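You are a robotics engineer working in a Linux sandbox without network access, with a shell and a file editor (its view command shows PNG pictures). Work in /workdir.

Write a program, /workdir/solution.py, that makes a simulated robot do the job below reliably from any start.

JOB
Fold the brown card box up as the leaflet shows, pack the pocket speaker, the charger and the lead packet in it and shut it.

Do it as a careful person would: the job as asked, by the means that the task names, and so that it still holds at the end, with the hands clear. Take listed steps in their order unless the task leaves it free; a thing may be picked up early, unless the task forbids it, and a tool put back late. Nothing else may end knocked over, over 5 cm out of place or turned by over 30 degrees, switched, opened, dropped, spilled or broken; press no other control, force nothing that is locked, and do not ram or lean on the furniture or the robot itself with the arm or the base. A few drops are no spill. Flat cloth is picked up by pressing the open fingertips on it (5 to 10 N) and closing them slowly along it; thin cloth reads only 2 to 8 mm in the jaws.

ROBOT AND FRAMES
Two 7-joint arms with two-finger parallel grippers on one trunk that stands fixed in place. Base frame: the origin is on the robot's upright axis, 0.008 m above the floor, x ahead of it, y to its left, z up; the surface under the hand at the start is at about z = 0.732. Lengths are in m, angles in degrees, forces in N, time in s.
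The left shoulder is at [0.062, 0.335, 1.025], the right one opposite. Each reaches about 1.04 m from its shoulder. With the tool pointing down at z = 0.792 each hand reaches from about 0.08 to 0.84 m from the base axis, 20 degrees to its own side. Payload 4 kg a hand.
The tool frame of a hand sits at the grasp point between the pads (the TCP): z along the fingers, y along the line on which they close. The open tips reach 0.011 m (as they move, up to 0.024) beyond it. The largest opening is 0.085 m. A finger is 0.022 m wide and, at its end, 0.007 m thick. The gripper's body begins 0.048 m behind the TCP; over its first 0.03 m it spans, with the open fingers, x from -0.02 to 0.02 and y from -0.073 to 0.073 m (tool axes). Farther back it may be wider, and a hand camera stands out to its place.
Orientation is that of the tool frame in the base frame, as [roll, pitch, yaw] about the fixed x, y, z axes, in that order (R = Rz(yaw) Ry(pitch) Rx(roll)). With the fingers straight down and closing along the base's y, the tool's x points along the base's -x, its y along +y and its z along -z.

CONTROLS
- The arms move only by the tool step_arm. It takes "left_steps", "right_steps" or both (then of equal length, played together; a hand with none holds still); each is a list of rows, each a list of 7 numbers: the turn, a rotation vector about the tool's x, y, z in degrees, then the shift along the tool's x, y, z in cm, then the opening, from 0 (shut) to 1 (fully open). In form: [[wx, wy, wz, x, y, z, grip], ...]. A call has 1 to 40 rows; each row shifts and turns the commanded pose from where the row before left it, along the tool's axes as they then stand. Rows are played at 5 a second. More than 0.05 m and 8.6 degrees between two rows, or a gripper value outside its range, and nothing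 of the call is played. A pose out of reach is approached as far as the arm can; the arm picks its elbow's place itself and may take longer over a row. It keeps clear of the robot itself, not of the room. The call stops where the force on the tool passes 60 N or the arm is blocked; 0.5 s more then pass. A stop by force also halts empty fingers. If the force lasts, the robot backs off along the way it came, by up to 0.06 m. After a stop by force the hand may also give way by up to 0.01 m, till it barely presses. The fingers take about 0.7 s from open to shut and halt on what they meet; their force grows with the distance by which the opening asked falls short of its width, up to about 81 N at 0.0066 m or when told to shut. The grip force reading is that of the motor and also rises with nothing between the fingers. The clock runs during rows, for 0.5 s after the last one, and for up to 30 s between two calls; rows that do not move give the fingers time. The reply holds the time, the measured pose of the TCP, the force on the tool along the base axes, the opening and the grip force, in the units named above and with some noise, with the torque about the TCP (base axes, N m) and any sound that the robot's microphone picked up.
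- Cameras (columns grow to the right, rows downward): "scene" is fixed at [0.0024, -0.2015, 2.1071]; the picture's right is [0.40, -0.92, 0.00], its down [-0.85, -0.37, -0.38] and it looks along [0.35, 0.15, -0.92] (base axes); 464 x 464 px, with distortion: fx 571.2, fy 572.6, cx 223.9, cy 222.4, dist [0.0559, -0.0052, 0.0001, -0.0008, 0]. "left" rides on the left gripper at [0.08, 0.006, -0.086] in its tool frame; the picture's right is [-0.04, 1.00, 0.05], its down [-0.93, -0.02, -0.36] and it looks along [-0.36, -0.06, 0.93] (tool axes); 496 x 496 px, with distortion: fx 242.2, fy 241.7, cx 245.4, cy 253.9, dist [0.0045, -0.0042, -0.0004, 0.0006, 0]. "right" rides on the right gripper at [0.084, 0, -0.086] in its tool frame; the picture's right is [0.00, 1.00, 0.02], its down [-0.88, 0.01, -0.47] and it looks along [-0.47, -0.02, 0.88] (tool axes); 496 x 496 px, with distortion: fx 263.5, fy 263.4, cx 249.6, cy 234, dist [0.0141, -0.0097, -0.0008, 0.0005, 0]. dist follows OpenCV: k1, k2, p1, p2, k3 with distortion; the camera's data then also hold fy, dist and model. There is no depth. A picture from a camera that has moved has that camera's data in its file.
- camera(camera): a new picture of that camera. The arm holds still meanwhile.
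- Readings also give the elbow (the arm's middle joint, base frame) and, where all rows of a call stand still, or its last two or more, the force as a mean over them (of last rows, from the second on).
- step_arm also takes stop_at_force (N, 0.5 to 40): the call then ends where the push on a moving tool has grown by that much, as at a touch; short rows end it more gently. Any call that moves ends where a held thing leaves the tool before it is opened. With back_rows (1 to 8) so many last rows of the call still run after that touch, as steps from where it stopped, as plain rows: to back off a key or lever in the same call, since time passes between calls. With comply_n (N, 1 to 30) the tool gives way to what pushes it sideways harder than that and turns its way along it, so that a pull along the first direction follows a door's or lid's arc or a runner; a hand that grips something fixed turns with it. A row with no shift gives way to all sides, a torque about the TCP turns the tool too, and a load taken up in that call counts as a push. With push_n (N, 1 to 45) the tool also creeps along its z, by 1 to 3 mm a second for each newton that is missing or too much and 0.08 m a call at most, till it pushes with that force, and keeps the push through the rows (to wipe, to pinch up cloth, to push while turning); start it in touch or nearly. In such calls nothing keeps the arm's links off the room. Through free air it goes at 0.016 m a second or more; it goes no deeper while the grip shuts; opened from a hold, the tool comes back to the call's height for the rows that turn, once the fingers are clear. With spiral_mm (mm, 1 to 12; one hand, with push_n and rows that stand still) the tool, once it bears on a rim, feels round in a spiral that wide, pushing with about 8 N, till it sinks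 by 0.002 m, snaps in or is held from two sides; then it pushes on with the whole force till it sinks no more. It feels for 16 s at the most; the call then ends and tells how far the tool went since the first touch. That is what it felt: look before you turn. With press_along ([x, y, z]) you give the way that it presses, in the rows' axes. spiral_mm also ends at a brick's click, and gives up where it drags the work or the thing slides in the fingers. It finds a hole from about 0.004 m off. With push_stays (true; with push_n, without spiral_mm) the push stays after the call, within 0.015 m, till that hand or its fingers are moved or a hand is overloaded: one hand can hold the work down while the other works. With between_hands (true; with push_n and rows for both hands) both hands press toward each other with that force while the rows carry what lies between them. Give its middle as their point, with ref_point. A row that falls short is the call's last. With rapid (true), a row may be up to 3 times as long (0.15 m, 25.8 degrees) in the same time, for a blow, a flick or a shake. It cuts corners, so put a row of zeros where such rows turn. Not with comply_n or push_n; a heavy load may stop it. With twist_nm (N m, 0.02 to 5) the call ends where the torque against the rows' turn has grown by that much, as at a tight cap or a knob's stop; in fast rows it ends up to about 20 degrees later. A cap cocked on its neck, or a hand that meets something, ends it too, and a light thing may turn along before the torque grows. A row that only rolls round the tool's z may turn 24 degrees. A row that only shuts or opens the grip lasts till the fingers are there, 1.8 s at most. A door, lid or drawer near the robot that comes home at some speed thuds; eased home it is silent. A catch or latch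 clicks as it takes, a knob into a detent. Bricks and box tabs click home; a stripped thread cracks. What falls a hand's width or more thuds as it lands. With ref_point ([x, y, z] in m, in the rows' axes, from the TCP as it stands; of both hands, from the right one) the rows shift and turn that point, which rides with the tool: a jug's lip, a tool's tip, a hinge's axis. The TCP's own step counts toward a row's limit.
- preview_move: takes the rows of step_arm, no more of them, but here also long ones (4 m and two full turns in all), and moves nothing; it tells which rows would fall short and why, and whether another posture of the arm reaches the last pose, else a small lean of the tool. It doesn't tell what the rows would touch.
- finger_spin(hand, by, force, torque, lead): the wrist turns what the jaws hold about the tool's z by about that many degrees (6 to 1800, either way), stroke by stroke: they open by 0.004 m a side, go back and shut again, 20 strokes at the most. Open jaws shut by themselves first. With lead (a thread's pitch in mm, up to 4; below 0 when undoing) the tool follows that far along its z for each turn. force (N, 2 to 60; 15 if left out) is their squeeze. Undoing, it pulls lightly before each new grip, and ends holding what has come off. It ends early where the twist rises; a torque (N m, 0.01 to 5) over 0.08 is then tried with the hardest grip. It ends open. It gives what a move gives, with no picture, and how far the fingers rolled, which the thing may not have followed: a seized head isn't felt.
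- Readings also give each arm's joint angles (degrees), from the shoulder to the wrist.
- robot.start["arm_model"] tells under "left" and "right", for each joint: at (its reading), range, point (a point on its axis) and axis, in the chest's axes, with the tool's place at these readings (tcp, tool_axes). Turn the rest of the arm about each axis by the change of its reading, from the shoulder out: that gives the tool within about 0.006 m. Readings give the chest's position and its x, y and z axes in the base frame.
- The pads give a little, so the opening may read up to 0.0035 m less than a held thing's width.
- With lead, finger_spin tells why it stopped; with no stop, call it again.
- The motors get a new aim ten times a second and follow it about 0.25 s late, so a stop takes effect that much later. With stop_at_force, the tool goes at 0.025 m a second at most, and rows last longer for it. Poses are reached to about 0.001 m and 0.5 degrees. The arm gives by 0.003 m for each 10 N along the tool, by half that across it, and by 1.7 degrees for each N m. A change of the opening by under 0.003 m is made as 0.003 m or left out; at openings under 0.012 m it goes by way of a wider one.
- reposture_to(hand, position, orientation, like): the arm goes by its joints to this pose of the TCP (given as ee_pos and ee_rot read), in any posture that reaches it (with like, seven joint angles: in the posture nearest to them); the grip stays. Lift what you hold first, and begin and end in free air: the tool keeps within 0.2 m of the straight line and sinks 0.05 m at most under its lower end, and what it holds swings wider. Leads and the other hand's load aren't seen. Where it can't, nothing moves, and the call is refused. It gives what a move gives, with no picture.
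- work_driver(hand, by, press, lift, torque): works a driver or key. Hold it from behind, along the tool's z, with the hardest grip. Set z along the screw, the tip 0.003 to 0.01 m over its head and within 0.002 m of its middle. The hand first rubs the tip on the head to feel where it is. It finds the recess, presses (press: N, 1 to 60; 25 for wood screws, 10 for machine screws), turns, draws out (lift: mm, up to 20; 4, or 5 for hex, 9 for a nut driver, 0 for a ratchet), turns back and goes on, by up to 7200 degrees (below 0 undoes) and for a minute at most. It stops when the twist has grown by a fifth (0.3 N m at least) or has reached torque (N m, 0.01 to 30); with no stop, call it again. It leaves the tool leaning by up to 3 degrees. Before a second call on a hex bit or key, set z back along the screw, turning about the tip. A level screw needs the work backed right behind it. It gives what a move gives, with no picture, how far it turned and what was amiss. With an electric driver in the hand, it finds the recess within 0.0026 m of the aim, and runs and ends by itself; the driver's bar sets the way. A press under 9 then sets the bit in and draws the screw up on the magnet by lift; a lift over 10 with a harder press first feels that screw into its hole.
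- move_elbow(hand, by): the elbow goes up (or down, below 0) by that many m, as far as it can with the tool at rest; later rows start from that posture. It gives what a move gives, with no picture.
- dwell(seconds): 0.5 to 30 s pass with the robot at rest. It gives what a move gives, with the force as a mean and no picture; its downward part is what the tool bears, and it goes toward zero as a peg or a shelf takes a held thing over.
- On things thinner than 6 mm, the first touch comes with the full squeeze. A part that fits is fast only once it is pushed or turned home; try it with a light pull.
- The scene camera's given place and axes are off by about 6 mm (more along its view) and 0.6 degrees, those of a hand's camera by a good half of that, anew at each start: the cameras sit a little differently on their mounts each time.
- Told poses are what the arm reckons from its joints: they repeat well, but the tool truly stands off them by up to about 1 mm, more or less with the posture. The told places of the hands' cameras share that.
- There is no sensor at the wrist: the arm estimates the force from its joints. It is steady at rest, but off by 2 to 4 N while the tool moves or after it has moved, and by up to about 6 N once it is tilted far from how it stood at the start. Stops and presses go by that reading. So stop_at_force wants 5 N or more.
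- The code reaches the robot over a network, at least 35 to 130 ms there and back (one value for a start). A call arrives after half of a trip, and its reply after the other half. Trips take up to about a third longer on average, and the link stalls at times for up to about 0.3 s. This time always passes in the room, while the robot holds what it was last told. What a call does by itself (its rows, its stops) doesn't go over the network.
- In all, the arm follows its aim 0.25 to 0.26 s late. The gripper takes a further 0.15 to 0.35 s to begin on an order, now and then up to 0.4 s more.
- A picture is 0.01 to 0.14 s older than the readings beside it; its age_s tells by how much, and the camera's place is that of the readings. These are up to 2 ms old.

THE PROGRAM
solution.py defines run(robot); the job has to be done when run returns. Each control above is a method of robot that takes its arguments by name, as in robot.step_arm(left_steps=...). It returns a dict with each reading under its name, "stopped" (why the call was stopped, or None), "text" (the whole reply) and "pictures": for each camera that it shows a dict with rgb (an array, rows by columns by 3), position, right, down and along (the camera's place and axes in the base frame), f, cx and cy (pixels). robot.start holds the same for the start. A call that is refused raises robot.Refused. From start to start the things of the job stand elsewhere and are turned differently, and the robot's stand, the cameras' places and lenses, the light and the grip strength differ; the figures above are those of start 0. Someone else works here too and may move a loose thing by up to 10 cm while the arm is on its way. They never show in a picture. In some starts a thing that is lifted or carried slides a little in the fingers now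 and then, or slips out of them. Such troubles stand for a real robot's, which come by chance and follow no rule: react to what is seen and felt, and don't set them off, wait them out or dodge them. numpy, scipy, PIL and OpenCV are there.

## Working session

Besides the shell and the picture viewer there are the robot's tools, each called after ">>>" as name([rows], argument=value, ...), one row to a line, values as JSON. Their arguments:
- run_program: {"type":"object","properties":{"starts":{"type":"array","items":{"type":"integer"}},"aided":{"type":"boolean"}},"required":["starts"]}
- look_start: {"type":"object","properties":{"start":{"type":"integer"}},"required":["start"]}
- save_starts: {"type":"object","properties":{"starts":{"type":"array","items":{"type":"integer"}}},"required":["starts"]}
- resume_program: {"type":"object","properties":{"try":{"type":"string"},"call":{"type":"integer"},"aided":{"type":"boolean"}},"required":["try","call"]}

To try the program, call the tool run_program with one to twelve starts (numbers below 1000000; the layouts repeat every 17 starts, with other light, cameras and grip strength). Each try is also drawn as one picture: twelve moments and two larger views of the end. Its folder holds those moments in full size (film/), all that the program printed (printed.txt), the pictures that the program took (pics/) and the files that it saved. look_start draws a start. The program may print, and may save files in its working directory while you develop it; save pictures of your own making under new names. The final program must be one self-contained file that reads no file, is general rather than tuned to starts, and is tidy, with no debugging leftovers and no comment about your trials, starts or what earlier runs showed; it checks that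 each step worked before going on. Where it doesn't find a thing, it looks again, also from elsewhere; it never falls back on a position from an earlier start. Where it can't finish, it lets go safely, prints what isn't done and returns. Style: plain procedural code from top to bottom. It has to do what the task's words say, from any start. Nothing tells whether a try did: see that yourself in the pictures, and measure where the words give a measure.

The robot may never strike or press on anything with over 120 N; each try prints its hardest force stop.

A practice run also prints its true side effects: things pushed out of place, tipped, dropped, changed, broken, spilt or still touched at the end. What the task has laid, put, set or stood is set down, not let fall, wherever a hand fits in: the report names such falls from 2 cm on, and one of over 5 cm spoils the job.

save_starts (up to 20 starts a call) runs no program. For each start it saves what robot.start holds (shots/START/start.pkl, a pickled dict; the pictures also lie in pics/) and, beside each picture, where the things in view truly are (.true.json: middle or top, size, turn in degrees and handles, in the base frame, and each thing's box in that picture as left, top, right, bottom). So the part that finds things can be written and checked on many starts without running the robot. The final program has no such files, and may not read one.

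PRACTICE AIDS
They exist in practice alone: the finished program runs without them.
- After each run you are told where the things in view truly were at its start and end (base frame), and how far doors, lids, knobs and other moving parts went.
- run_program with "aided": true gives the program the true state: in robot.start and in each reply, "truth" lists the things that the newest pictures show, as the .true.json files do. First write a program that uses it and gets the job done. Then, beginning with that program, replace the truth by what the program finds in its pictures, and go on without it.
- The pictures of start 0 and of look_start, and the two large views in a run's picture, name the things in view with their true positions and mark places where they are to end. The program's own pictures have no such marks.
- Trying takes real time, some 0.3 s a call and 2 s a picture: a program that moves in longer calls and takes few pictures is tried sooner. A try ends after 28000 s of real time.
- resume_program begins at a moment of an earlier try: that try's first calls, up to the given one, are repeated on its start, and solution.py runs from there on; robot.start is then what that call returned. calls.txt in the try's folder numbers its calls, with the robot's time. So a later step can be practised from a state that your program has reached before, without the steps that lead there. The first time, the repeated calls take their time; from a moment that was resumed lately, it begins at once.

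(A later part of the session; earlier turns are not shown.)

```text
truly, at the start (base frame, m): brown card box middle [0.461, 0.165, 0.738], turned -43.0 degrees; pocket speaker middle [0.535, 0.434, 0.746], turned -28.0 degrees; brown card box inside top [0.463, 0.166, 0.739], turned -43.0 degrees; charger middle [0.47, -0.052, 0.746], turned -33.0 degrees; lead packet middle [0.375, 0.472, 0.746], turned -14.0 degrees; brown card box inner wall middle [0.372, 0.07, 0.738], turned to 0.0 degrees (shut 90.0, open 0.0); brown card box wall top middle [0.389, 0.088, 0.738], turned to -0.0 degrees (shut 90.0, open 0.0); brown card box front wall middle [0.407, 0.107, 0.738], turned to -0.0 degrees (shut 90.0, open 0.0); brown card box right front ear middle [0.484, 0.03, 0.738], turned to -0.0 degrees (shut 90.0, open 0.0); brown card box left front ear middle [0.326, 0.18, 0.738], turned to -0.0 degrees (shut 90.0, open 0.0); brown card box right side middle [0.541, 0.09, 0.738], turned to 0.0 degrees (shut 90.0, open 0.0); brown card box left side middle [0.382, 0.24, 0.738], turned to 0.0 degrees (shut 90.0, open 0.0); brown card box left lid wing middle [0.497, 0.345, 0.738], turned to 0.0 degrees (shut 90.0, open 0.0); brown card box back wall middle [0.516, 0.222, 0.738], turned to -0.0 degrees (shut 90.0, open 0.0); brown card box right back ear middle [0.595, 0.147, 0.738], turned to 0.0 degrees (shut 90.0, open 0.0); brown card box left back ear middle [0.436, 0.297, 0.738], turned to 0.0 degrees (shut 90.0, open 0.0)
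truly, at the end (base frame, m): brown card box inside top [0.454, 0.205, 0.739], turned -87.0 degrees; brown card box right lid wing middle [0.461, 0.124, 0.767], turned to 92.3 degrees (shut 90.0, open 0.0); brown card box left lid wing middle [0.452, 0.286, 0.767], turned to 95.3 degrees (shut 90.0, open 0.0); brown card box right side middle [0.457, 0.119, 0.761], turned to 89.7 degrees (shut 90.0, open 0.0); brown card box left side middle [0.447, 0.292, 0.761], turned to 90.5 degrees (shut 90.0, open 0.0); brown card box lid middle [0.459, 0.206, 0.783], turned to 92.6 degrees (shut 90.0, open 0.0); brown card box wall top middle [0.398, 0.202, 0.783], turned to 94.0 degrees (shut 90.0, open 0.0); brown card box back wall middle [0.51, 0.209, 0.761], turned to 87.2 degrees (shut 90.0, open 0.0); brown card box lid flap middle [0.407, 0.203, 0.765], turned to 86.9 degrees (shut 90.0, open 0.0); brown card box inner wall middle [0.402, 0.203, 0.76], turned to 85.1 degrees (shut 90.0, open 0.0); brown card box front wall middle [0.395, 0.202, 0.761], turned to 89.4 degrees (shut 90.0, open 0.0); leaflet middle [0.796, -0.127, 0.869], turned -76.0 degrees
truly, parts that move: brown card box inner wall turns from 90 (shut) to 0 (open) degrees: 0 at the start, -4.7 to 108.8 on the way, 85.1 at the end; brown card box wall top turns from 90 (shut) to 0 (open) degrees: -0 at the start, -0 to 97.4 on the way, 94 at the end; brown card box front wall turns from 90 (shut) to 0 (open) degrees: -0 at the start, -0.4 to 90.7 on the way, 89.4 at the end; brown card box right front ear turns from 90 (shut) to 0 (open) degrees: -0 at the start, -2.1 to 153.9 on the way, 89.6 at the end; brown card box left front ear turns from 90 (shut) to 0 (open) degrees: -0 at the start, -5.4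 to 156.3 on the way, 89.6 at the end; brown card box right side turns from 90 (shut) to 0 (open) degrees: 0 at the start, 0 to 135.4 on the way, 89.7 at the end; brown card box left side turns from 90 (shut) to 0 (open) degrees: 0 at the start, 0 to 137 on the way, 90.5 at the end; brown card box left lid wing turns from 90 (shut) to 0 (open) degrees: 0 at the start, -0.5 to 161.9 on the way, 95.3 at the end
The box is folded, packed and shut.

start 177: the program ran to its end; ended at 839 s after 415 calls; force stops 0; side effects: none; picture: runs/086_start177/film.png
truly, at the start (base frame, m): brown card box middle [0.416, 0.137, 0.734], turned 104.0 degrees; pocket speaker middle [0.462, -0.221, 0.743], turned 131.0 degrees; brown card box inside top [0.414, 0.136, 0.735], turned 104.0 degrees; charger middle [0.247, 0.335, 0.742], turned -124.0 degrees; lead packet middle [0.462, 0.435, 0.741], turned 6.0 degrees; leaflet middle [0.658, -0.208, 0.865], turned -88.0 degrees; wash basket middle [0.667, -0.64, 0.772], turned -85.0 degrees; brown card box right front ear middle [0.469, 0.262, 0.734], turned to -0.0 degrees (shut 90.0, open 0.0); brown card box right side middle [0.389, 0.243, 0.734], turned to 0.0 degrees (shut 90.0, open 0.0); brown card box left side middle [0.442, 0.031, 0.734], turned to -0.0 degrees (shut 90.0, open 0.0); brown card box left back ear middle [0.365, 0.012, 0.734], turned to 0.0 degrees (shut 90.0, open 0.0)
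truly, at the end (base frame, m): brown card box left lid wing middle [0.446, 0.314, 0.763], turned to 88.5 degrees (shut 90.0, open 0.0); brown card box left side middle [0.442, 0.32, 0.756], turned to 89.6 degrees (shut 90.0, open 0.0); brown card box right lid wing middle [0.408, 0.156, 0.763], turned to 96.6 degrees (shut 90.0, open 0.0); brown card box right back ear middle [0.46, 0.164, 0.756], turned to 89.4 degrees (shut 90.0, open 0.0); brown card box lid middle [0.429, 0.234, 0.779], turned to 92.2 degrees (shut 90.0, open 0.0); brown card box right side middle [0.402, 0.151, 0.756], turned to 90.7 degrees (shut 90.0, open 0.0); brown card box wall top middle [0.37, 0.248, 0.778], turned to 94.0 degrees (shut 90.0, open 0.0); brown card box back wall middle [0.478, 0.222, 0.756], turned to 87.2 degrees (shut 90.0, open 0.0); brown card box lid flap middle [0.378, 0.246, 0.762], turned to 87.2 degrees (shut 90.0, open 0.0); brown card box inner wall middle [0.374, 0.247, 0.756], turned to 85.1 degrees (shut 90.0, open 0.0); brown card box front wall middle [0.367, 0.249, 0.756], turned to 89.4 degrees (shut 90.0, open 0.0); leaflet middle [0.658, -0.208, 0.865], turned -88.0 degrees
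truly, parts that move: brown card box right front ear turns from 90 (shut) to 0 (open) degrees: -0 at the start, -0 to 150.8 on the way, 89.6 at the end; brown card box right side turns from 90 (shut) to 0 (open) degrees: 0 at the start, 0 to 133.2 on the way, 90.7 at the end; brown card box left side turns from 90 (shut) to 0 (open) degrees: -0 at the start, -0 to 136.3 on the way, 89.6 at the end; brown card box left back ear turns from 90 (shut) to 0 (open) degrees: 0 at the start, -3.8 to 155 on the way, 89.4 at the end; brown card box right back ear turns from 90 (shut) to 0 (open) degrees: 0 at the start, 0 to 151.1 on the way, 89.4 at the end; brown card box right lid wing turns from 90 (shut) to 0 (open) degrees: 0 at the start, 0 to 164.2 on the way, 96.6 at the end; brown card box front wall turns from 90 (shut) to 0 (open) degrees: -0 at the start, -0.2 to 90.6 on the way, 89.4 at the end; brown card box wall top turns from 90 (shut) to 0 (open) degrees: -0 at the start, -0 to 97.6 on the way, 94 at the end
the right hand does not hold the front wall; trying again
The box is folded, packed and shut.

start 178: the program ran to its end; ended at 681 s after 364 calls; force stops 0; side effects: none; picture: runs/086_start178/film.png
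truly, at the start (base frame, m): brown card box middle [0.632, 0.032, 0.747], turned -98.0 degrees; pocket speaker middle [0.669, -0.266, 0.757], turned 41.0 degrees; brown card box inside top [0.634, 0.032, 0.749], turned -98.0 degrees; charger middle [0.601, 0.291, 0.755], turned -102.0 degrees; lead packet middle [0.738, 0.21, 0.754], turned -112.0 degrees; brown card box right front ear middle [0.537, -0.065, 0.747], turned to -0.0 degrees (shut 90.0, open 0.0); brown card box right side middle [0.618, -0.076, 0.747], turned to 0.0 degrees (shut 90.0, open 0.0); brown card box left front ear middle [0.565, 0.151, 0.747], turned to -0.0 degrees (shut 90.0, open 0.0); brown card box left side middle [0.646, 0.141, 0.747], turned to 0.0 degrees (shut 90.0, open 0.0); brown card box right back ear middle [0.696, -0.086, 0.747], turned to 0.0 degrees (shut 90.0, open 0.0); brown card box wall top middle [0.528, 0.046, 0.747], turned to -0.0 degrees (shut 90.0, open 0.0); brown card box front wall middle [0.553, 0.043, 0.747], turned to -0.0 degrees (shut 90.0, open 0.0); brown card box inner wall middle [0.503, 0.049, 0.747], turned to 0.0 degrees (shut 90.0, open 0.0); brown card box left back ear middle [0.724, 0.13, 0.747], turned to 0.0 degrees (shut 90.0, open 0.0); brown card box right lid wing middle [0.774, -0.085, 0.747], turned to 0.0 degrees (shut 90.0, open 0.0); brown card box back wall middle [0.711, 0.022, 0.747], turned to -0.0 degrees (shut 90.0, open 0.0)
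truly, at the end (base frame, m): brown card box inside top [0.558, 0.081, 0.749], turned -84.0 degrees; brown card box right lid wing middle [0.569, 0.0, 0.776], turned to 91.8 degrees (shut 90.0, open 0.0); brown card box left lid wing middle [0.552, 0.162, 0.776], turned to 92.6 degrees (shut 90.0, open 0.0); brown card box right side middle [0.565, -0.005, 0.77], turned to 89.4 degrees (shut 90.0, open 0.0); brown card box left back ear middle [0.603, 0.148, 0.77], turned to 89.3 degrees (shut 90.0, open 0.0); brown card box left side middle [0.547, 0.167, 0.77], turned to 89.2 degrees (shut 90.0, open 0.0); brown card box lid middle [0.563, 0.082, 0.792], turned to 93.3 degrees (shut 90.0, open 0.0); brown card box wall top middle [0.503, 0.075, 0.792], turned to 90.7 degrees (shut 90.0, open 0.0); brown card box back wall middle [0.613, 0.087, 0.77], turned to 87.2 degrees (shut 90.0, open 0.0); brown card box lid flap middle [0.511, 0.076, 0.773], turned to 86.2 degrees (shut 90.0, open 0.0); brown card box inner wall middle [0.507, 0.076, 0.77], turned to 88.4 degrees (shut 90.0, open 0.0); brown card box front wall middle [0.499, 0.075, 0.77], turned to 89.3 degrees (shut 90.0, open 0.0)
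truly, parts that move: brown card box right front ear turns from 90 (shut) to 0 (open) degrees: -0 at the start, -1.3 to 153.4 on the way, 89.6 at the end; brown card box right side turns from 90 (shut) to 0 (open) degrees: 0 at the start, 0 to 134.9 on the way, 89.4 at the end; brown card box left front ear turns from 90 (shut) to 0 (open) degrees: -0 at the start, -2.2 to 155.1 on the way, 89.6 at the end; brown card box left side turns from 90 (shut) to 0 (open) degrees: 0 at the start, 0 to 135.4 on the way, 89.2 at the end; brown card box right back ear turns from 90 (shut) to 0 (open) degrees: 0 at the start, -1.3 to 152 on the way, 89.3 at the end; brown card box wall top turns from 90 (shut) to 0 (open) degrees: -0 at the start, -0.6 to 97.7 on the way, 90.7 at the end; brown card box front wall turns from 90 (shut) to 0 (open) degrees: -0 at the start, -0.1 to 90.7 on the way, 89.3 at the end; brown card box inner wall turns from 90 (shut) to 0 (open) degrees: 0 at the start, -10.5 to 109.5 on the way, 88.4 at the end
The box is folded, packed and shut.

start 179: the program ran to its end; ended at 842 s after 504 calls; force stops 1, the hardest at 60 N; side effects: none; picture: runs/086_start179/film.png
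truly, at the start (base frame, m): brown card box middle [0.514, 0.035, 0.751], turned 69.0 degrees; pocket speaker middle [0.702, 0.226, 0.76], turned 81.0 degrees; brown card box inside top [0.513, 0.035, 0.753], turned 69.0 degrees; charger middle [0.362, -0.129, 0.759], turned 53.0 degrees; lead packet middle [0.47, 0.225, 0.759], turned -51.0 degrees; brown card box left front ear middle [0.551, -0.097, 0.751], turned to -0.0 degrees (shut 90.0, open 0.0); brown card box left side middle [0.475, -0.067, 0.751], turned to 0.0 degrees (shut 90.0, open 0.0); brown card box front wall middle [0.588, 0.006, 0.751], turned to -0.0 degrees (shut 90.0, open 0.0); brown card box wall top middle [0.612, -0.004, 0.751], turned to -0.0 degrees (shut 90.0, open 0.0); brown card box inner wall middle [0.636, -0.013, 0.751], turned to 0.0 degrees (shut 90.0, open 0.0); brown card box left back ear middle [0.401, -0.038, 0.751], turned to 0.0 degrees (shut 90.0, open 0.0); brown card box back wall middle [0.441, 0.064, 0.751], turned to -0.0 degrees (shut 90.0, open 0.0); brown card box right lid wing middle [0.405, 0.183, 0.751], turned to 0.0 degrees (shut 90.0, open 0.0); brown card box right back ear middle [0.481, 0.165, 0.751], turned to 0.0 degrees (shut 90.0, open 0.0); brown card box left lid wing middle [0.334, 0.0, 0.751], turned to 0.0 degrees (shut 90.0, open 0.0); brown card box right front ear middle [0.63, 0.106, 0.751], turned to -0.0 degrees (shut 90.0, open 0.0)
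truly, at the end (base frame, m): brown card box middle [0.498, 0.248, 0.751], turned -103.0 degrees; pocket speaker middle [0.664, 0.384, 0.76], turned 84.0 degrees; brown card box inside top [0.5, 0.248, 0.753], turned -103.0 degrees; charger middle [0.376, -0.22, 0.759], turned 53.0 degrees; lead packet middle [0.417, 0.432, 0.759], turned -51.0 degrees; brown card box right front ear middle [0.428, 0.184, 0.787], turned to 88.7 degrees (shut 90.0, open 0.0); brown card box inner wall middle [0.424, 0.266, 0.808], turned to 75.9 degrees (shut 90.0, open 0.0); brown card box left back ear middle [0.565, 0.3, 0.778], turned to 88.9 degrees (shut 90.0, open 0.0); brown card box left side middle [0.519, 0.337, 0.774], turned to 79.9 degrees (shut 90.0, open 0.0); brown card box wall top middle [0.412, 0.269, 0.788], turned to 4.0 degrees (shut 90.0, open 0.0); brown card box right side middle [0.475, 0.15, 0.769], turned to 50.4 degrees (shut 90.0, open 0.0); brown card box left front ear middle [0.46, 0.321, 0.779], turned to 89.5 degrees (shut 90.0, open 0.0); brown card box right back ear middle [0.532, 0.157, 0.785], turned to 89.2 degrees (shut 90.0, open 0.0); brown card box front wall middle [0.429, 0.265, 0.769], turned to 49.0 degrees (shut 90.0, open 0.0); brown card box back wall middle [0.575, 0.23, 0.751], turned to -0.0 degrees (shut 90.0, open 0.0); brown card box left lid wing middle [0.672, 0.308, 0.752], turned to 0.5 degrees (shut 90.0, open 0.0)
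truly, parts that move: brown card box left front ear turns from 90 (shut) to 0 (open) degrees: -0 at the start, -2 to 153.8 on the way, 89.5 at the end; brown card box left side turns from 90 (shut) to 0 (open) degrees: 0 at the start, 0 to 135.3 on the way, 79.9 at the end; brown card box front wall turns from 90 (shut) to 0 (open) degrees: -0 at the start, -0 to 90.9 on the way, 49 at the end; brown card box wall top turns from 90 (shut) to 0 (open) degrees: -0 at the start, -2.7 to 19.3 on the way, 4 at the end; brown card box inner wall turns from 90 (shut) to 0 (open) degrees: 0 at the start, -2.1 to 136.5 on the way, 75.9 at the end; brown card box left back ear turns from 90 (shut) to 0 (open) degrees: 0 at the start, -1.9 to 152.7 on the way, 88.9 at the end; brown card box back wall turns from 90 (shut) to 0 (open) degrees: -0 at the start, -0.2 to 0.4 on the way, -0 at the end; brown card box right lid wing turns from 90 (shut) to 0 (open) degrees: 0 at the start, 0 to 0.9 on the way, 0.9 at the end
the right hand does not hold the front wall; trying again
the right hand does not hold the front wall; trying again
the arm stopped: stopped in row 11 (right hand): the force on the tool passed its limit at 60 N (the readings are from after the stop); the commanded pose is now the measured one; trying again
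the arm stopped: stopped in row 4 (left hand): the held thing left the tool; the commanded pose is now the measured one; trying again
the right hand does not hold the front wall; trying again
Stopped, as the right hand does not hold the front wall. Not done: folding and locking the front wall, folding the back wall, the wings and the flap, packing the pocket speaker, packing the charger, packing the lead packet, shutting the box

start 180: the program ran to its end; ended at 879 s after 514 calls; force stops 0; side effects: none; picture: runs/086_start180/film.png
truly, at the start (base frame, m): brown card box middle [0.487, 0.029, 0.744], turned 1.0 degrees; pocket speaker middle [0.512, 0.335, 0.752], turned -23.0 degrees; brown card box inside top [0.487, 0.031, 0.745], turned 1.0 degrees; charger middle [0.645, 0.251, 0.752], turned -104.0 degrees; lead packet middle [0.448, -0.256, 0.751], turned 144.0 degrees; brown card box inner wall middle [0.489, -0.102, 0.744], turned to 0.0 degrees (shut 90.0, open 0.0); brown card box wall top middle [0.489, -0.076, 0.744], turned to -0.0 degrees (shut 90.0, open 0.0); brown card box front wall middle [0.488, -0.05, 0.744], turned to -0.0 degrees (shut 90.0, open 0.0); brown card box lid flap middle [0.483, 0.252, 0.744], turned to 0.0 degrees (shut 90.0, open 0.0); brown card box right front ear middle [0.597, -0.051, 0.744], turned to -0.0 degrees (shut 90.0, open 0.0); leaflet middle [0.662, -0.358, 0.875], turned -96.0 degrees; brown card box right lid wing middle [0.583, 0.186, 0.744], turned to 0.0 degrees (shut 90.0, open 0.0); brown card box left front ear middle [0.379, -0.055, 0.744], turned to -0.0 degrees (shut 90.0, open 0.0); brown card box lid middle [0.485, 0.182, 0.744], turned to -0.0 degrees (shut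 90.0, open 0.0); brown card box right side middle [0.596, 0.031, 0.744], turned to 0.0 degrees (shut 90.0, open 0.0); brown card box left side middle [0.378, 0.027, 0.744], turned to 0.0 degrees (shut 90.0, open 0.0)
truly, at the end (base frame, m): brown card box middle [0.483, 0.165, 0.744], turned -90.0 degrees; pocket speaker middle [0.487, 0.207, 0.755], turned -53.0 degrees; brown card box inside top [0.484, 0.165, 0.745], turned -90.0 degrees; charger middle [0.487, 0.11, 0.755], turned -89.0 degrees; lead packet middle [0.49, 0.154, 0.754], turned 91.0 degrees; leaflet middle [0.662, -0.358, 0.875], turned -96.0 degrees; brown card box left lid wing middle [0.619, 0.247, 0.804], turned to 92.7 degrees (shut 90.0, open 0.0); brown card box lid flap middle [0.669, 0.166, 0.83], turned to 68.0 degrees (shut 90.0, open 0.0); brown card box left side middle [0.482, 0.251, 0.766], turned to 89.6 degrees (shut 90.0, open 0.0); brown card box left back ear middle [0.536, 0.226, 0.766], turned to 89.1 degrees (shut 90.0, open 0.0); brown card box lid middle [0.625, 0.166, 0.788], turned to 0.4 degrees (shut 90.0, open 0.0); brown card box left front ear middle [0.429, 0.222, 0.766], turned to 89.6 degrees (shut 90.0, open 0.0); brown card box wall top middle [0.429, 0.164, 0.789], turned to 92.9 degrees (shut 90.0, open 0.0); brown card box back wall middle [0.559, 0.165, 0.754], turned to 27.2 degrees (shut 90.0, open 0.0); brown card box inner wall middle [0.433, 0.164, 0.766], turned to 86.2 degrees (shut 90.0, open 0.0); brown card box front wall middle [0.426, 0.164, 0.766], turned to 89.4 degrees (shut 90.0, open 0.0)
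truly, parts that move: brown card box inner wall turns from 90 (shut) to 0 (open) degrees: 0 at the start, -6.8 to 109.9 on the way, 86.2 at the end; brown card box wall top turns from 90 (shut) to 0 (open) degrees: -0 at the start, -0 to 97.8 on the way, 92.9 at the end; brown card box front wall turns from 90 (shut) to 0 (open) degrees: -0 at the start, -0.1 to 90.7 on the way, 89.4 at the end; brown card box lid flap turns from 90 (shut) to 0 (open) degrees: 0 at the start, -1.5 to 117.8 on the way, 68 at the end; brown card box right front ear turns from 90 (shut) to 0 (open) degrees: -0 at the start, -1.2 to 154.1 on the way, 89.6 at the end; brown card box right lid wing turns from 90 (shut) to 0 (open) degrees: 0 at the start, 0 to 159.8 on the way, 93.4 at the end; brown card box left front ear turns from 90 (shut) to 0 (open) degrees: -0 at the start, -2.6 to 155.3 on the way, 89.6 at the end; brown card box lid turns from 90 (shut) to 0 (open) degrees: -0 at the start, -0.2 to 9.1 on the way, 0.4 at the end
the lead packet is not in the box; trying again
the lead packet is not to be found; trying again
the lead packet is not to be found; trying again
the lead packet is not to be found; trying again
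the lead packet is not to be found; trying again
Stopped, as the lead packet is not to be found. Not done: packing the lead packet, shutting the box

start 181: the program ran to its end; ended at 672 s after 337 calls; force stops 0; side effects: none; picture: runs/086_start181/film.png
truly, at the start (base frame, m): brown card box middle [0.436, 0.179, 0.733], turned -179.0 degrees; pocket speaker middle [0.32, 0.449, 0.741], turned 99.0 degrees; brown card box inside top [0.436, 0.177, 0.734], turned -179.0 degrees; charger middle [0.416, 0.492, 0.742], turned 25.0 degrees; lead packet middle [0.571, -0.105, 0.741], turned 8.0 degrees; brown card box right lid wing middle [0.341, 0.021, 0.733], turned to 0.0 degrees (shut 90.0, open 0.0); brown card box right back ear middle [0.329, 0.098, 0.733], turned to 0.0 degrees (shut 90.0, open 0.0); brown card box back wall middle [0.438, 0.1, 0.733], turned to -0.0 degrees (shut 90.0, open 0.0); brown card box lid middle [0.439, 0.026, 0.733], turned to -0.0 degrees (shut 90.0, open 0.0); brown card box right side middle [0.327, 0.176, 0.733], turned to 0.0 degrees (shut 90.0, open 0.0); brown card box lid flap middle [0.441, -0.044, 0.733], turned to 0.0 degrees (shut 90.0, open 0.0); brown card box left lid wing middle [0.538, 0.025, 0.733], turned to 0.0 degrees (shut 90.0, open 0.0); brown card box left back ear middle [0.547, 0.103, 0.733], turned to 0.0 degrees (shut 90.0, open 0.0); brown card box right front ear middle [0.325, 0.258, 0.733], turned to -0.0 degrees (shut 90.0, open 0.0); brown card box front wall middle [0.434, 0.258, 0.733], turned to -0.0 degrees (shut 90.0, open 0.0); brown card box left side middle [0.545, 0.181, 0.733], turned to 0.0 degrees (shut 90.0, open 0.0)
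truly, at the end (base frame, m): brown card box middle [0.424, 0.211, 0.733], turned -95.0 degrees; brown card box inside top [0.425, 0.211, 0.734], turned -95.0 degrees; brown card box left lid wing middle [0.435, 0.292, 0.76], turned to 90.3 degrees (shut 90.0, open 0.0); brown card box right lid wing middle [0.422, 0.13, 0.76], turned to 94.1 degrees (shut 90.0, open 0.0); brown card box left side middle [0.431, 0.297, 0.756], turned to 89.6 degrees (shut 90.0, open 0.0); brown card box right side middle [0.417, 0.124, 0.756], turned to 89.7 degrees (shut 90.0, open 0.0); brown card box lid middle [0.431, 0.21, 0.776], turned to 94.7 degrees (shut 90.0, open 0.0); brown card box wall top middle [0.37, 0.215, 0.778], turned to 93.8 degrees (shut 90.0, open 0.0); brown card box back wall middle [0.481, 0.206, 0.756], turned to 87.3 degrees (shut 90.0, open 0.0); brown card box lid flap middle [0.379, 0.214, 0.756], turned to 84.9 degrees (shut 90.0, open 0.0); brown card box inner wall middle [0.374, 0.215, 0.755], turned to 85.3 degrees (shut 90.0, open 0.0); brown card box front wall middle [0.367, 0.215, 0.756], turned to 89.4 degrees (shut 90.0, open 0.0); leaflet middle [0.781, -0.116, 0.864], turned -78.0 degrees
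truly, parts that move: brown card box right lid wing turns from 90 (shut) to 0 (open) degrees: 0 at the start, 0 to 162.3 on the way, 94.1 at the end; brown card box right back ear turns from 90 (shut) to 0 (open) degrees: 0 at the start, -0.2 to 153.3 on the way, 89.4 at the end; brown card box back wall turns from 90 (shut) to 0 (open) degrees: -0 at the start, -0.3 to 89.8 on the way, 87.3 at the end; brown card box lid turns from 90 (shut) to 0 (open) degrees: -0 at the start, -0.2 to 94.7 on the way, 94.7 at the end; brown card box right side turns from 90 (shut) to 0 (open) degrees: 0 at the start, 0 to 134.2 on the way, 89.7 at the end; brown card box lid flap turns from 90 (shut) to 0 (open) degrees: 0 at the start, -1.9 to 117.7 on the way, 84.9 at the end; brown card box left lid wing turns from 90 (shut) to 0 (open) degrees: 0 at the start, 0 to 154 on the way, 90.3 at the end; brown card box left back ear turns from 90 (shut) to 0 (open) degrees: 0 at the start, -2.3 to 152.2 on the way, 89.4 at the end
The box is folded, packed and shut.
```

```bash
cd /workdir && cp -r src keep/src_086 && cat src/60_things.py; ls runs/086_start175 runs/086_start175/pics | head -80
```

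```text
# ---------------------------------------------------------------- handling the things

def seek(name):
    """Look for a thing all over the table, from several places if need be."""
    raise_hands(300)
    for shift in (50, -40, 0, 100):
        found = find_things(overview(shift), MAP_MIDDLE, 600)
        things.update(found)
        if name in found:
            return
    raise Trouble(f"the {name} is not to be found")


def hover_over(name):
    """Bring a hand just over a thing, as its camera shows it from there. Gives the hand."""
    for heights in ((150, 55), (130, 75), (185, 100), (150, 150), (130, 55), (200, 130)):
        if name not in things:
            seek(name)
        hand = LEFT if things[name]["at"][1] > box["at"][1] / 2 else RIGHT
        axes = plan_grip(name, hand)
        raise_hands(CLEAR)
        glide({OTHER[hand]: [at_rest(OTHER[hand])]})
        in_box = np.all(np.abs(to_box((*things[name]["at"], 0))[:2]) < WALLS)
        for height in heights[:1] if in_box else heights:
            before = things[name]
            views = look_from({hand: above(before["at"], height, axes, OPEN)})
            del things[name]
            things.update(find_things(views, before["at"], 170))
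            if name not in things or np.linalg.norm(things[name]["at"] - before["at"]) > 20:
                break
            axes = plan_grip(name, hand)
        else:
            return hand
    raise Trouble(f"the {name} can't be made out")


def close_on(hand, name):
    """Close the fingers bite by bite till they press on a thing hard enough.

    The jaws make no change under 3 mm, so each bite goes by way of a wider opening. They also go by
    whole millimetres, so a bite that comes to nothing in free air is made larger.
    """
    bite, force = GRIPS[name]
    extra = 0
    set_jaws(hand, things[name]["length"] + 7)
    for _ in range(int(26 / bite)):
        before = opening(hand)
        set_jaws(hand, before + 4)
        set_jaws(hand, before - bite - extra)
        if reading[hand + "_grasp_force"] > force:
            return
        stalled = opening(hand) > before - bite / 4 and reading[hand + "_grasp_force"] < force / 2
        extra = extra + 0.3 if stalled else 0
    raise Trouble(f"the {name} is not between the fingers")


def pick_up(name):
    """Take a thing by its ends and lift it a little. Gives the hand."""
    hand = hover_over(name)
    place, axes = things[name]["at"], plan_grip(name, hand)
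    width = min(things[name]["length"] + 13, OPEN)
    glide({hand: [above(place, 45, axes, width), above(place, 32, axes, width, 6)]})
    if move({hand: [above(place, GRIP_HEIGHT + 3, axes, width, 5)]}, touch=10):
        raise Trouble(f"the fingers don't get round the {name}")
    close_on(hand, name)
    del things[name]
    carry(hand, name, [above(place, 38, *aim[hand][1:], 12)])
    return hand


def carry(hand, name, path):
    held = opening(hand)
    glide({hand: path}, holding=True)
    if reading[hand + "_grasp_force"] < 0.5 or opening(hand) < held - 4:
        raise Trouble(f"the {name} has slipped out")


def set_down(hand, name, place, floor):
    """Lower the held thing till it rests at a height over the table, release it and rise."""
    axes, width = aim[hand][1:]
    move({hand: [above(place, GRIP_HEIGHT + floor, axes, width, 5)]}, touch=9)
    height = fingertips(hand)[2]
    if height > GRIP_HEIGHT + floor + 12:
        glide({hand: [above(place, CARRY_HEIGHT, axes, width, 12)]})
        return False
    width = opening(hand) + 8
    glide({hand: [above(place, height, axes, width)] * 4 + [above(place, 100, axes, width, 15)]})
    return True


def park(name, hand, taken):
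    """Set the held thing down on a free place of the table."""
    place = plan_parking(aim[hand][0][:2], hand, taken)
    carry(hand, name, [above(place, fingertips(hand)[2], *aim[hand][1:], 25)])
    if not set_down(hand, name, place, 0):
        raise Trouble(f"the {name} can't be set down")
    things.update(find_things(look([hand]), place, 100))


def clear_away(route):
    """Find the things and move aside those that lie where the box and the fingers will come.

    Tells whether there was anything to do.
    """
    for name in THINGS:
        if name not in things:
            seek(name)
            return True
    taken = np.minimum(swept(BLANK, route) - 8, swept(FINGER_ROOM, route[-1:]))
    in_the_way = [name for name, thing in things.items()
                  if taken[tuple(map_cells(thing["at"]).astype(int))] < thing["length"] / 2 + 12]
    for name in sorted(in_the_way, key=lambda name: -np.linalg.norm(things[name]["at"] - box["at"][:2])):
        park(name, pick_up(name), taken)
    return bool(in_the_way)


def is_packed(name, views):
    """Whether one of the pictures shows a thing at its place in the box."""
    x, y, _ = SLOTS[name]
    points = to_base(np.mgrid[x - 10:x + 11:4, y - 14:y + 15:4, 22:23].reshape(3, 1, -1).T)
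    return any(np.mean(pixels(view["card"], project(view, points), 1) > 0.5) < 0.5 for view in views)


def pack(name):
    """Put a thing at its place in the box. One that has slipped and fallen in is taken up again and set down."""
    if is_packed(name, inspect_box()) and name not in things:
        return
    hand = pick_up(name)
    axes, width = aim[hand][1:]
    x, y, _ = fingertips(hand)
    beside = 180 if x > 130 else -180
    path = [above(to_base((beside, y, 0)), 38, axes, width, 25)] * int(abs(x) < 130 and y > 60)
    path += [above(to_base((beside, 0, 0)), 38, axes, width, 25)] * int(abs(x) > 180 or y > 60)
    path.append(above((path[-1] if path else aim[hand])[0], CARRY_HEIGHT, axes, width, 15))
    place = to_base((*SLOTS[name][:2], 0))
    camera = wrap(box["yaw"] + SLOTS[name][2], np.clip(azimuth(hand, axes), -30, 30), 180)
    path += [above(place, height, pointing(camera), width, 25) for height in (CARRY_HEIGHT, CARRY_HEIGHT, 48)]
    carry(hand, name, path)
    if bare_share([hand]) > MOVED or not set_down(hand, name, place, CARD):
        carry(hand, name, [above(to_base((190 * SIDE[hand], 0, 0)), CARRY_HEIGHT, *aim[hand][1:], 25)])
        park(name, hand, swept(FINGER_ROOM, [box_pose()]))
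        raise Trouble(f"the {name} does not go in")
    if not (is_packed(name, inspect_box()) or is_packed(name, look_at_box((-60, 0)))):
        raise Trouble(f"the {name} is not in the box")


runs/086_start175:
calls.txt
film
film.png
pics
printed.txt
solution.py

runs/086_start175/pics:
000_left.json
000_left.png
000_right.json
000_right.png
000_scene.json
000_scene.png
007_left.json
007_left.png
008_right.json
008_right.png
011_left.json
011_left.png
012_right.json
012_right.png
015_left.json
015_left.png
016_right.json
016_right.png
022_left.json
022_left.png
023_right.json
023_right.png
027_left.json
027_left.png
028_right.json
028_right.png
032_left.json
032_left.png
034_left.json
034_left.png
051_left.json
051_left.png
056_left.json
056_left.png
058_left.json
058_left.png
083_left.json
083_left.png
087_left.json
087_left.png
088_right.json
088_right.png
091_left.json
091_left.png
092_right.json
092_right.png
103_left.json
103_left.png
104_right.json
104_right.png
107_left.json
107_left.png
108_right.json
108_right.png
119_left.json
119_left.png
120_right.json
120_right.png
122_left.json
122_left.png
123_right.json
123_right.png
126_left.json
126_left.png
127_right.json
127_right.png
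141_left.json
141_left.png
142_right.json
142_right.png
144_left.json
```

View /workdir/runs/086_start179/film.png

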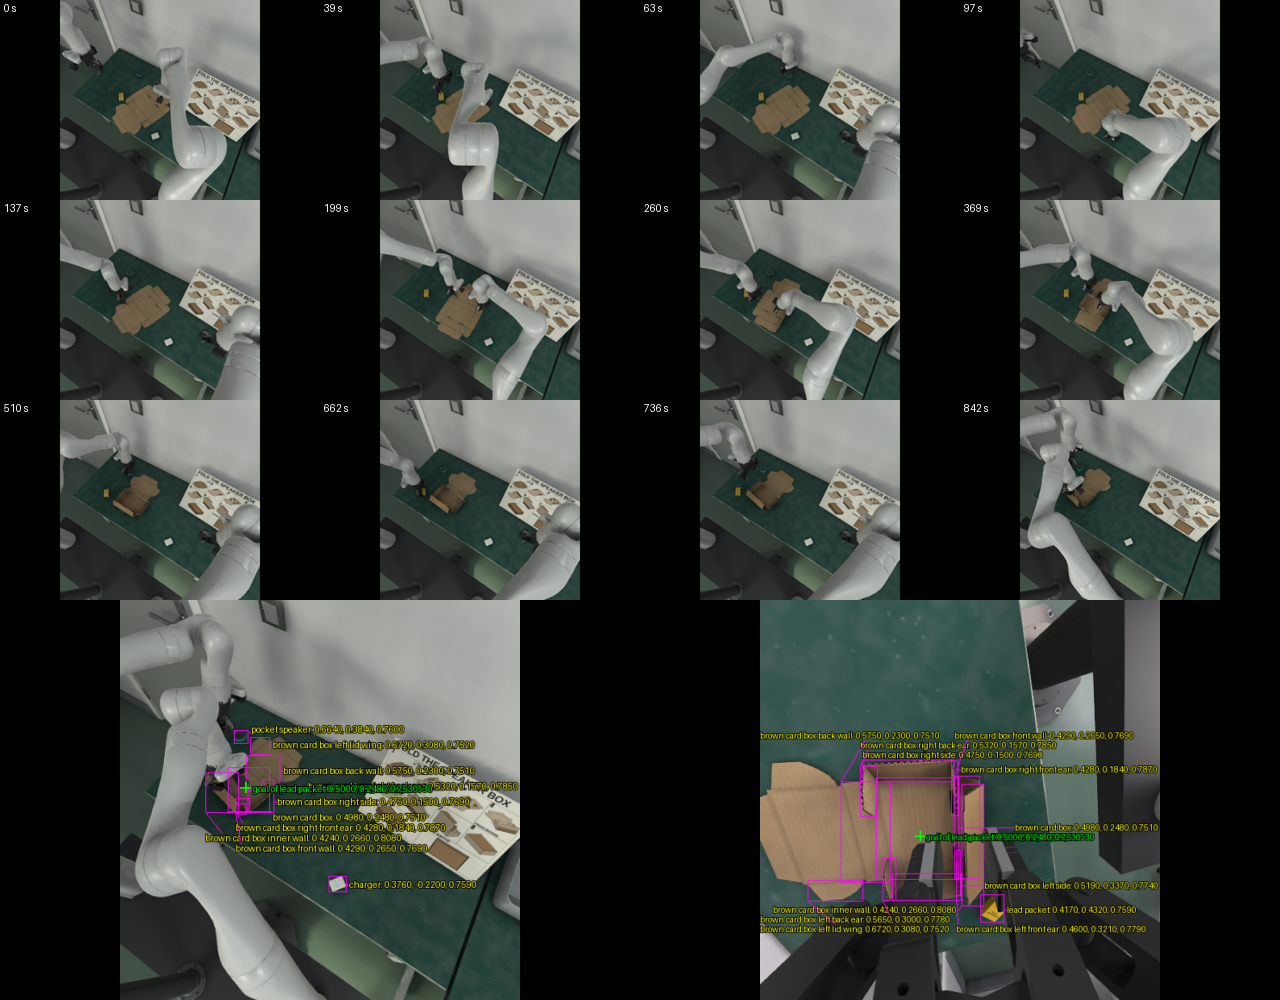

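```bash
cd /workdir && sed -n 130,290p src/70_fold.py; cat src/90_run.py
```

```text
    for ear, end in ears.items():
        glide({hand: [on_ear(end, 0, 75, gap, 40), on_ear(end, 0, 16, gap, 25)]})
        expect({ear: 90}, range(0, 120, 15))
        move({hand: [on_ear(end, angle) for angle in (*range(0, 91, 15), 100, 115, 130, 145, 158)]})
        wait(6)
        glide({hand: [on_ear(end, 143, step=9), on_ear(end, 128, 30), on_ear(end, 113, 45),
                      on_ear(end, 103, 75, step=20)]})
    check_folds(ears, 60)
    expect(dict.fromkeys(ears, 90))


# ---------------------------------------------------------------- front wall

def raise_front_wall():
    """Lift the inner wall's edge with one finger, pinch it and carry it up till the front wall stands.

    The first stroke leaves the edge a little raised, so that the second meets it well above the fingertip.
    A push that the left hand doesn't feel has caught the table's edge, and is made again a little higher.
    """
    def outer(y, z, step=5, lean=5):
        return spot((0, y, z), pointing(0, lean, -90), OPEN, step, (0, OPEN / 2, 0))

    def middle(y, z, width, step=8):
        return spot((0, y, z), pointing(0), width, step)

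    def push_edge():
        for start, z in ((-157, -1), (-154, -0.6), (-154, -0.2), (-154, 0.2), (-154, 0.6), (-154, 1)):
            move({RIGHT: [outer(start, 8)] + [outer(y, z) for y in (start, start, -150, -137, -137)]})
            if deflection(RIGHT)[1] + deflection(LEFT)[1] < 9:
                return
            move({RIGHT: [outer(-163, z), outer(-163, z), outer(-163, 8)]})
        raise Trouble("the finger does not get to the inner wall's edge")

    glide({RIGHT: [outer(-163, 120, 40), outer(-163, 10, 40)]})
    expect({"inner wall": 20}, range(-45, 136, 15))
    rise = [outer(-129, 20), outer(-122, 28), outer(-114, 34)]
    push_edge()
    move({RIGHT: [outer(-134, 10, 1.5)] + rise})
    wait(2)
    move({RIGHT: [outer(-135, 38), outer(-166, 38, 10), outer(-166, 8, 10)]})
    push_edge()
    move({RIGHT: [outer(-134, 10)] + rise + [outer(-106, 36, lean=0)]})
    move({RIGHT: [middle(-101, 34, 24, 5), middle(-101, 27, 16, 3), middle(-101, 27, 1)]})
    check_grip(RIGHT, 1, "inner wall")
    expect({"front wall": 50}, range(0, 100, 15))
    move({RIGHT: [middle(-55 - 45.3 * cos(angle), 27 + 45.3 * sin(angle), 1)
                  for angle in (10, 20, 30, 45, 60, 75, 90, 94)]})
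    wait(4)
    glide({RIGHT: [middle(-55, 72, 1), middle(-75, 72, 48, 4), middle(-85, 110, 48, 40)]})


def astride(y, z, width, lean=0, step=3, x=36, yaw=-90):
    """The right hand over the front wall, given by the tip of the finger that is inside the box."""
    return spot((x, y, z), pointing(90 + yaw, lean, yaw), width, step, (0, -width / 2, 0))


def roll_inner_wall():
    """Roll the inner wall over the ears with one finger, while the other sets the right side upright.

    That finger then swings round the corner to the front.
    """
    def rolling(y, z, lean, outer_x, yaw, step=8):
        return astride(y, z, OPEN, lean, step, outer_x - OPEN * cos(lean) * cos(yaw), yaw)

    wide = 99 + 45 * cos(box["folds"]["right side"])
    glide({RIGHT: [rolling(-130, 150, 25, wide, 15, 40), rolling(-130, 62, 25, wide, 15, 25)]})
    expect({"wall top": 45})
    move({RIGHT: [rolling(-85, 66, 27, wide, 15), rolling(-55, 70, 29, wide, 15), rolling(-55, 70, 29, 85, 15),
                  rolling(-35, 68, 28, 85, 8), rolling(-15, 58, 20, 85, 0), rolling(-11, 45, 14, 85, 0)]})
    move({RIGHT: [astride(-24 + 11 * cos(yaw), 41, OPEN, 14, 8, x, yaw)
                  for x, yaw in ((22, -10), (28, -35), (32, -60), (36, -90))]})


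def push_front_wall_up():
    """Set a front wall that has sprung out upright with one finger, and bring the other over its bent inner wall."""
    glide({RIGHT: [astride(-30, 130, OPEN, 28, 40), astride(-30, 70, OPEN, 28, 20)]})
    move({RIGHT: [astride(16, 82, OPEN, 28, 5), astride(-20, 62, 43, 28)]})


def fold_inner_wall_down():
    """Close the fingers astride the front wall, so that one backs it and the other folds the inner wall against it."""
    move({RIGHT: [astride(-25, 40, 36, 14, 1.6)] * 2})
    move({RIGHT: [astride(-29, 25, 31, 8)] + [astride(-32, 5, 27)] * 3})
    move({RIGHT: [astride(-41, 8, 17), astride(-50, 10, 6)] + [astride(-53, 10, 0)] * 5})
    check_grip(RIGHT, 3, "front wall")
    expect({"wall top": 60})


def on_wall_top(hand, x, z, step=30):
    return spot((x, -52, z), pointing(outward(hand), 20, outward(hand)), 0, step, (11, 0, 0))


def lock_tabs():
    """Press the front wall's top down and ease the right fingers till both tabs have clicked into the base.

    Tabs that have come down beside their slots are freed by lifting off the top between two presses.
    """
    def on_top(z, step=30):
        return on_wall_top(LEFT, -70, z, step)

    glide({LEFT: [spot((-100, -30, 90), pointing(150, 20, 180)), on_top(70), on_top(56)]})
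    for height, width in ((38, 10), (35, 9), (55, 9), (34, 9), (31, 10), (55, 9), (30, 9), (30, 10)):
        move({LEFT: [on_top(height, 3)] * 4, RIGHT: [astride(-53, 10, 0)]})
        move({RIGHT: [astride(-53 + width / 2, 10, width)] * 6})
        if box["clicks"] >= 2:
            break
    else:
        raise Trouble("the inner wall's tabs have not clicked")
    move({LEFT: [on_top(32, 3)] * 4, RIGHT: [astride(-46, 10, 14)]})
    bear_down(LEFT, 41)
    wait(7)


def fold_front_wall():
    """Fold the front wall up and its inner wall down over the ears, with the left hand holding the left side."""
    def on_side(x, z, width, step=40):
        return spot((x, 12, z), pointing(90, 15, 90), width, step)

    prepare()
    glide({LEFT: [on_side(-92, 110, 36), on_side(-92, 20, 36, 20)], RIGHT: [spot((60, -110, 150), pointing(0), OPEN)]})
    check_place()
    move({LEFT: [on_side(-86.5, 20, 12, 2), on_side(-86.5, 20, 0)]})
    check_grip(LEFT, 1, "left side")
    if box["folds"]["front wall"] < 25:
        raise_front_wall()
    if box["folds"]["wall top"] < 50:
        roll_inner_wall()
    else:
        push_front_wall_up()
    fold_inner_wall_down()
    glide({LEFT: [on_side(-86.5, 20, 30)] * 4 + [on_side(-86.5, 75, 30, 20)]})
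    lock_tabs()
    glide({LEFT: [shifted(tool_pose(LEFT), (0, 0, 12), 6)] * 3 + [shifted(tool_pose(LEFT), (-30, 0, 70))],
           RIGHT: [astride(-38, 10, 30, step=20)] * 3 + [astride(-38, 110, 30, step=25)]})
    walls = dict.fromkeys(("front wall", "left side", "right side"), 90)
    expect({"wall top": 80, "inner wall": 100, **{panel: 90 for panel in PANELS if "ear" in panel}})
    expect(walls, range(30, 100, 15))
    check_folds(walls, 80)
    expect(walls)


# ---------------------------------------------------------------- back wall, wings and flap

def against(point, normal, axes, gap=0, step=10):
    """A waypoint at which the shut fingertips touch a panel at a point of its middle plane, from along its normal."""
    corners = np.array([(i * x, j * y, z) for x, y, z in ((11, 4.5, 0), (11, 7, -3), (8, 13, -7))
                        for i in (1, -1) for j in (1, -1)]) @ axes.T
    depths = -corners @ normal
    contact = np.average(corners, axis=0, weights=np.exp((depths - depths.max()) / 2))
    return spot(point - contact + normal * (contact @ normal + depths.max() + CARD / 2 + gap), axes, 0, step)


def bending(crease, flat, radius, angle, axes, gap=0, step=10):
    """A waypoint behind a panel that is bent by an angle from the way it pointed flat toward the box's front."""
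    flat, front = vec(*flat), vec(0, -1, 0)
    return against(vec(*crease) + radius * (flat * cos(angle) + front * sin(angle)),
                   flat * sin(angle) - front * cos(angle), axes, gap, step)


def on_tray(tilt, point, axes, width=0, step=15):
    """A waypoint that rides on the tray while it is lifted and tipped forward."""
# ---------------------------------------------------------------- the job

JOB = [
    ("finding the box", survey),
    ("bringing the box round", bring_blank),
    ("folding the right side", fold_side, RIGHT),
    ("folding the left side", fold_side, LEFT),
    ("folding the right ears", fold_ears, RIGHT),
    ("folding the left ears", fold_ears, LEFT),
    ("folding and locking the front wall", fold_front_wall),
    ("folding the back wall, the wings and the flap", fold_lid),
    *[(f"packing the {name}", pack, name) for name in THINGS],
    ("shutting the box", shut_box),
]


def begin(robot):
    for state in (reading, table, things):
        state.clear()
    link["robot"] = robot
    reading.update(robot.start)
    box.update(at=vec(0, 0, 740), yaw=0.0, folds=dict.fromkeys(PANELS, 0.0), loose={}, clicks=0)
    for hand in HANDS:
        aim[hand] = tool_pose(hand)
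        eyes[hand] = {"gain": None, "error": np.zeros(6)}


def run(robot):
    begin(robot)
    for index, (_, step, *arguments) in enumerate(JOB):
        try:
            persist(step, *arguments)
        except Trouble as trouble:
            print(f"Stopped, as {trouble}. Not done:", ", ".join(task[0] for task in JOB[index:]))
            with contextlib.suppress(Trouble):
                let_go()
            return
    print("The box is folded, packed and shut.")
```

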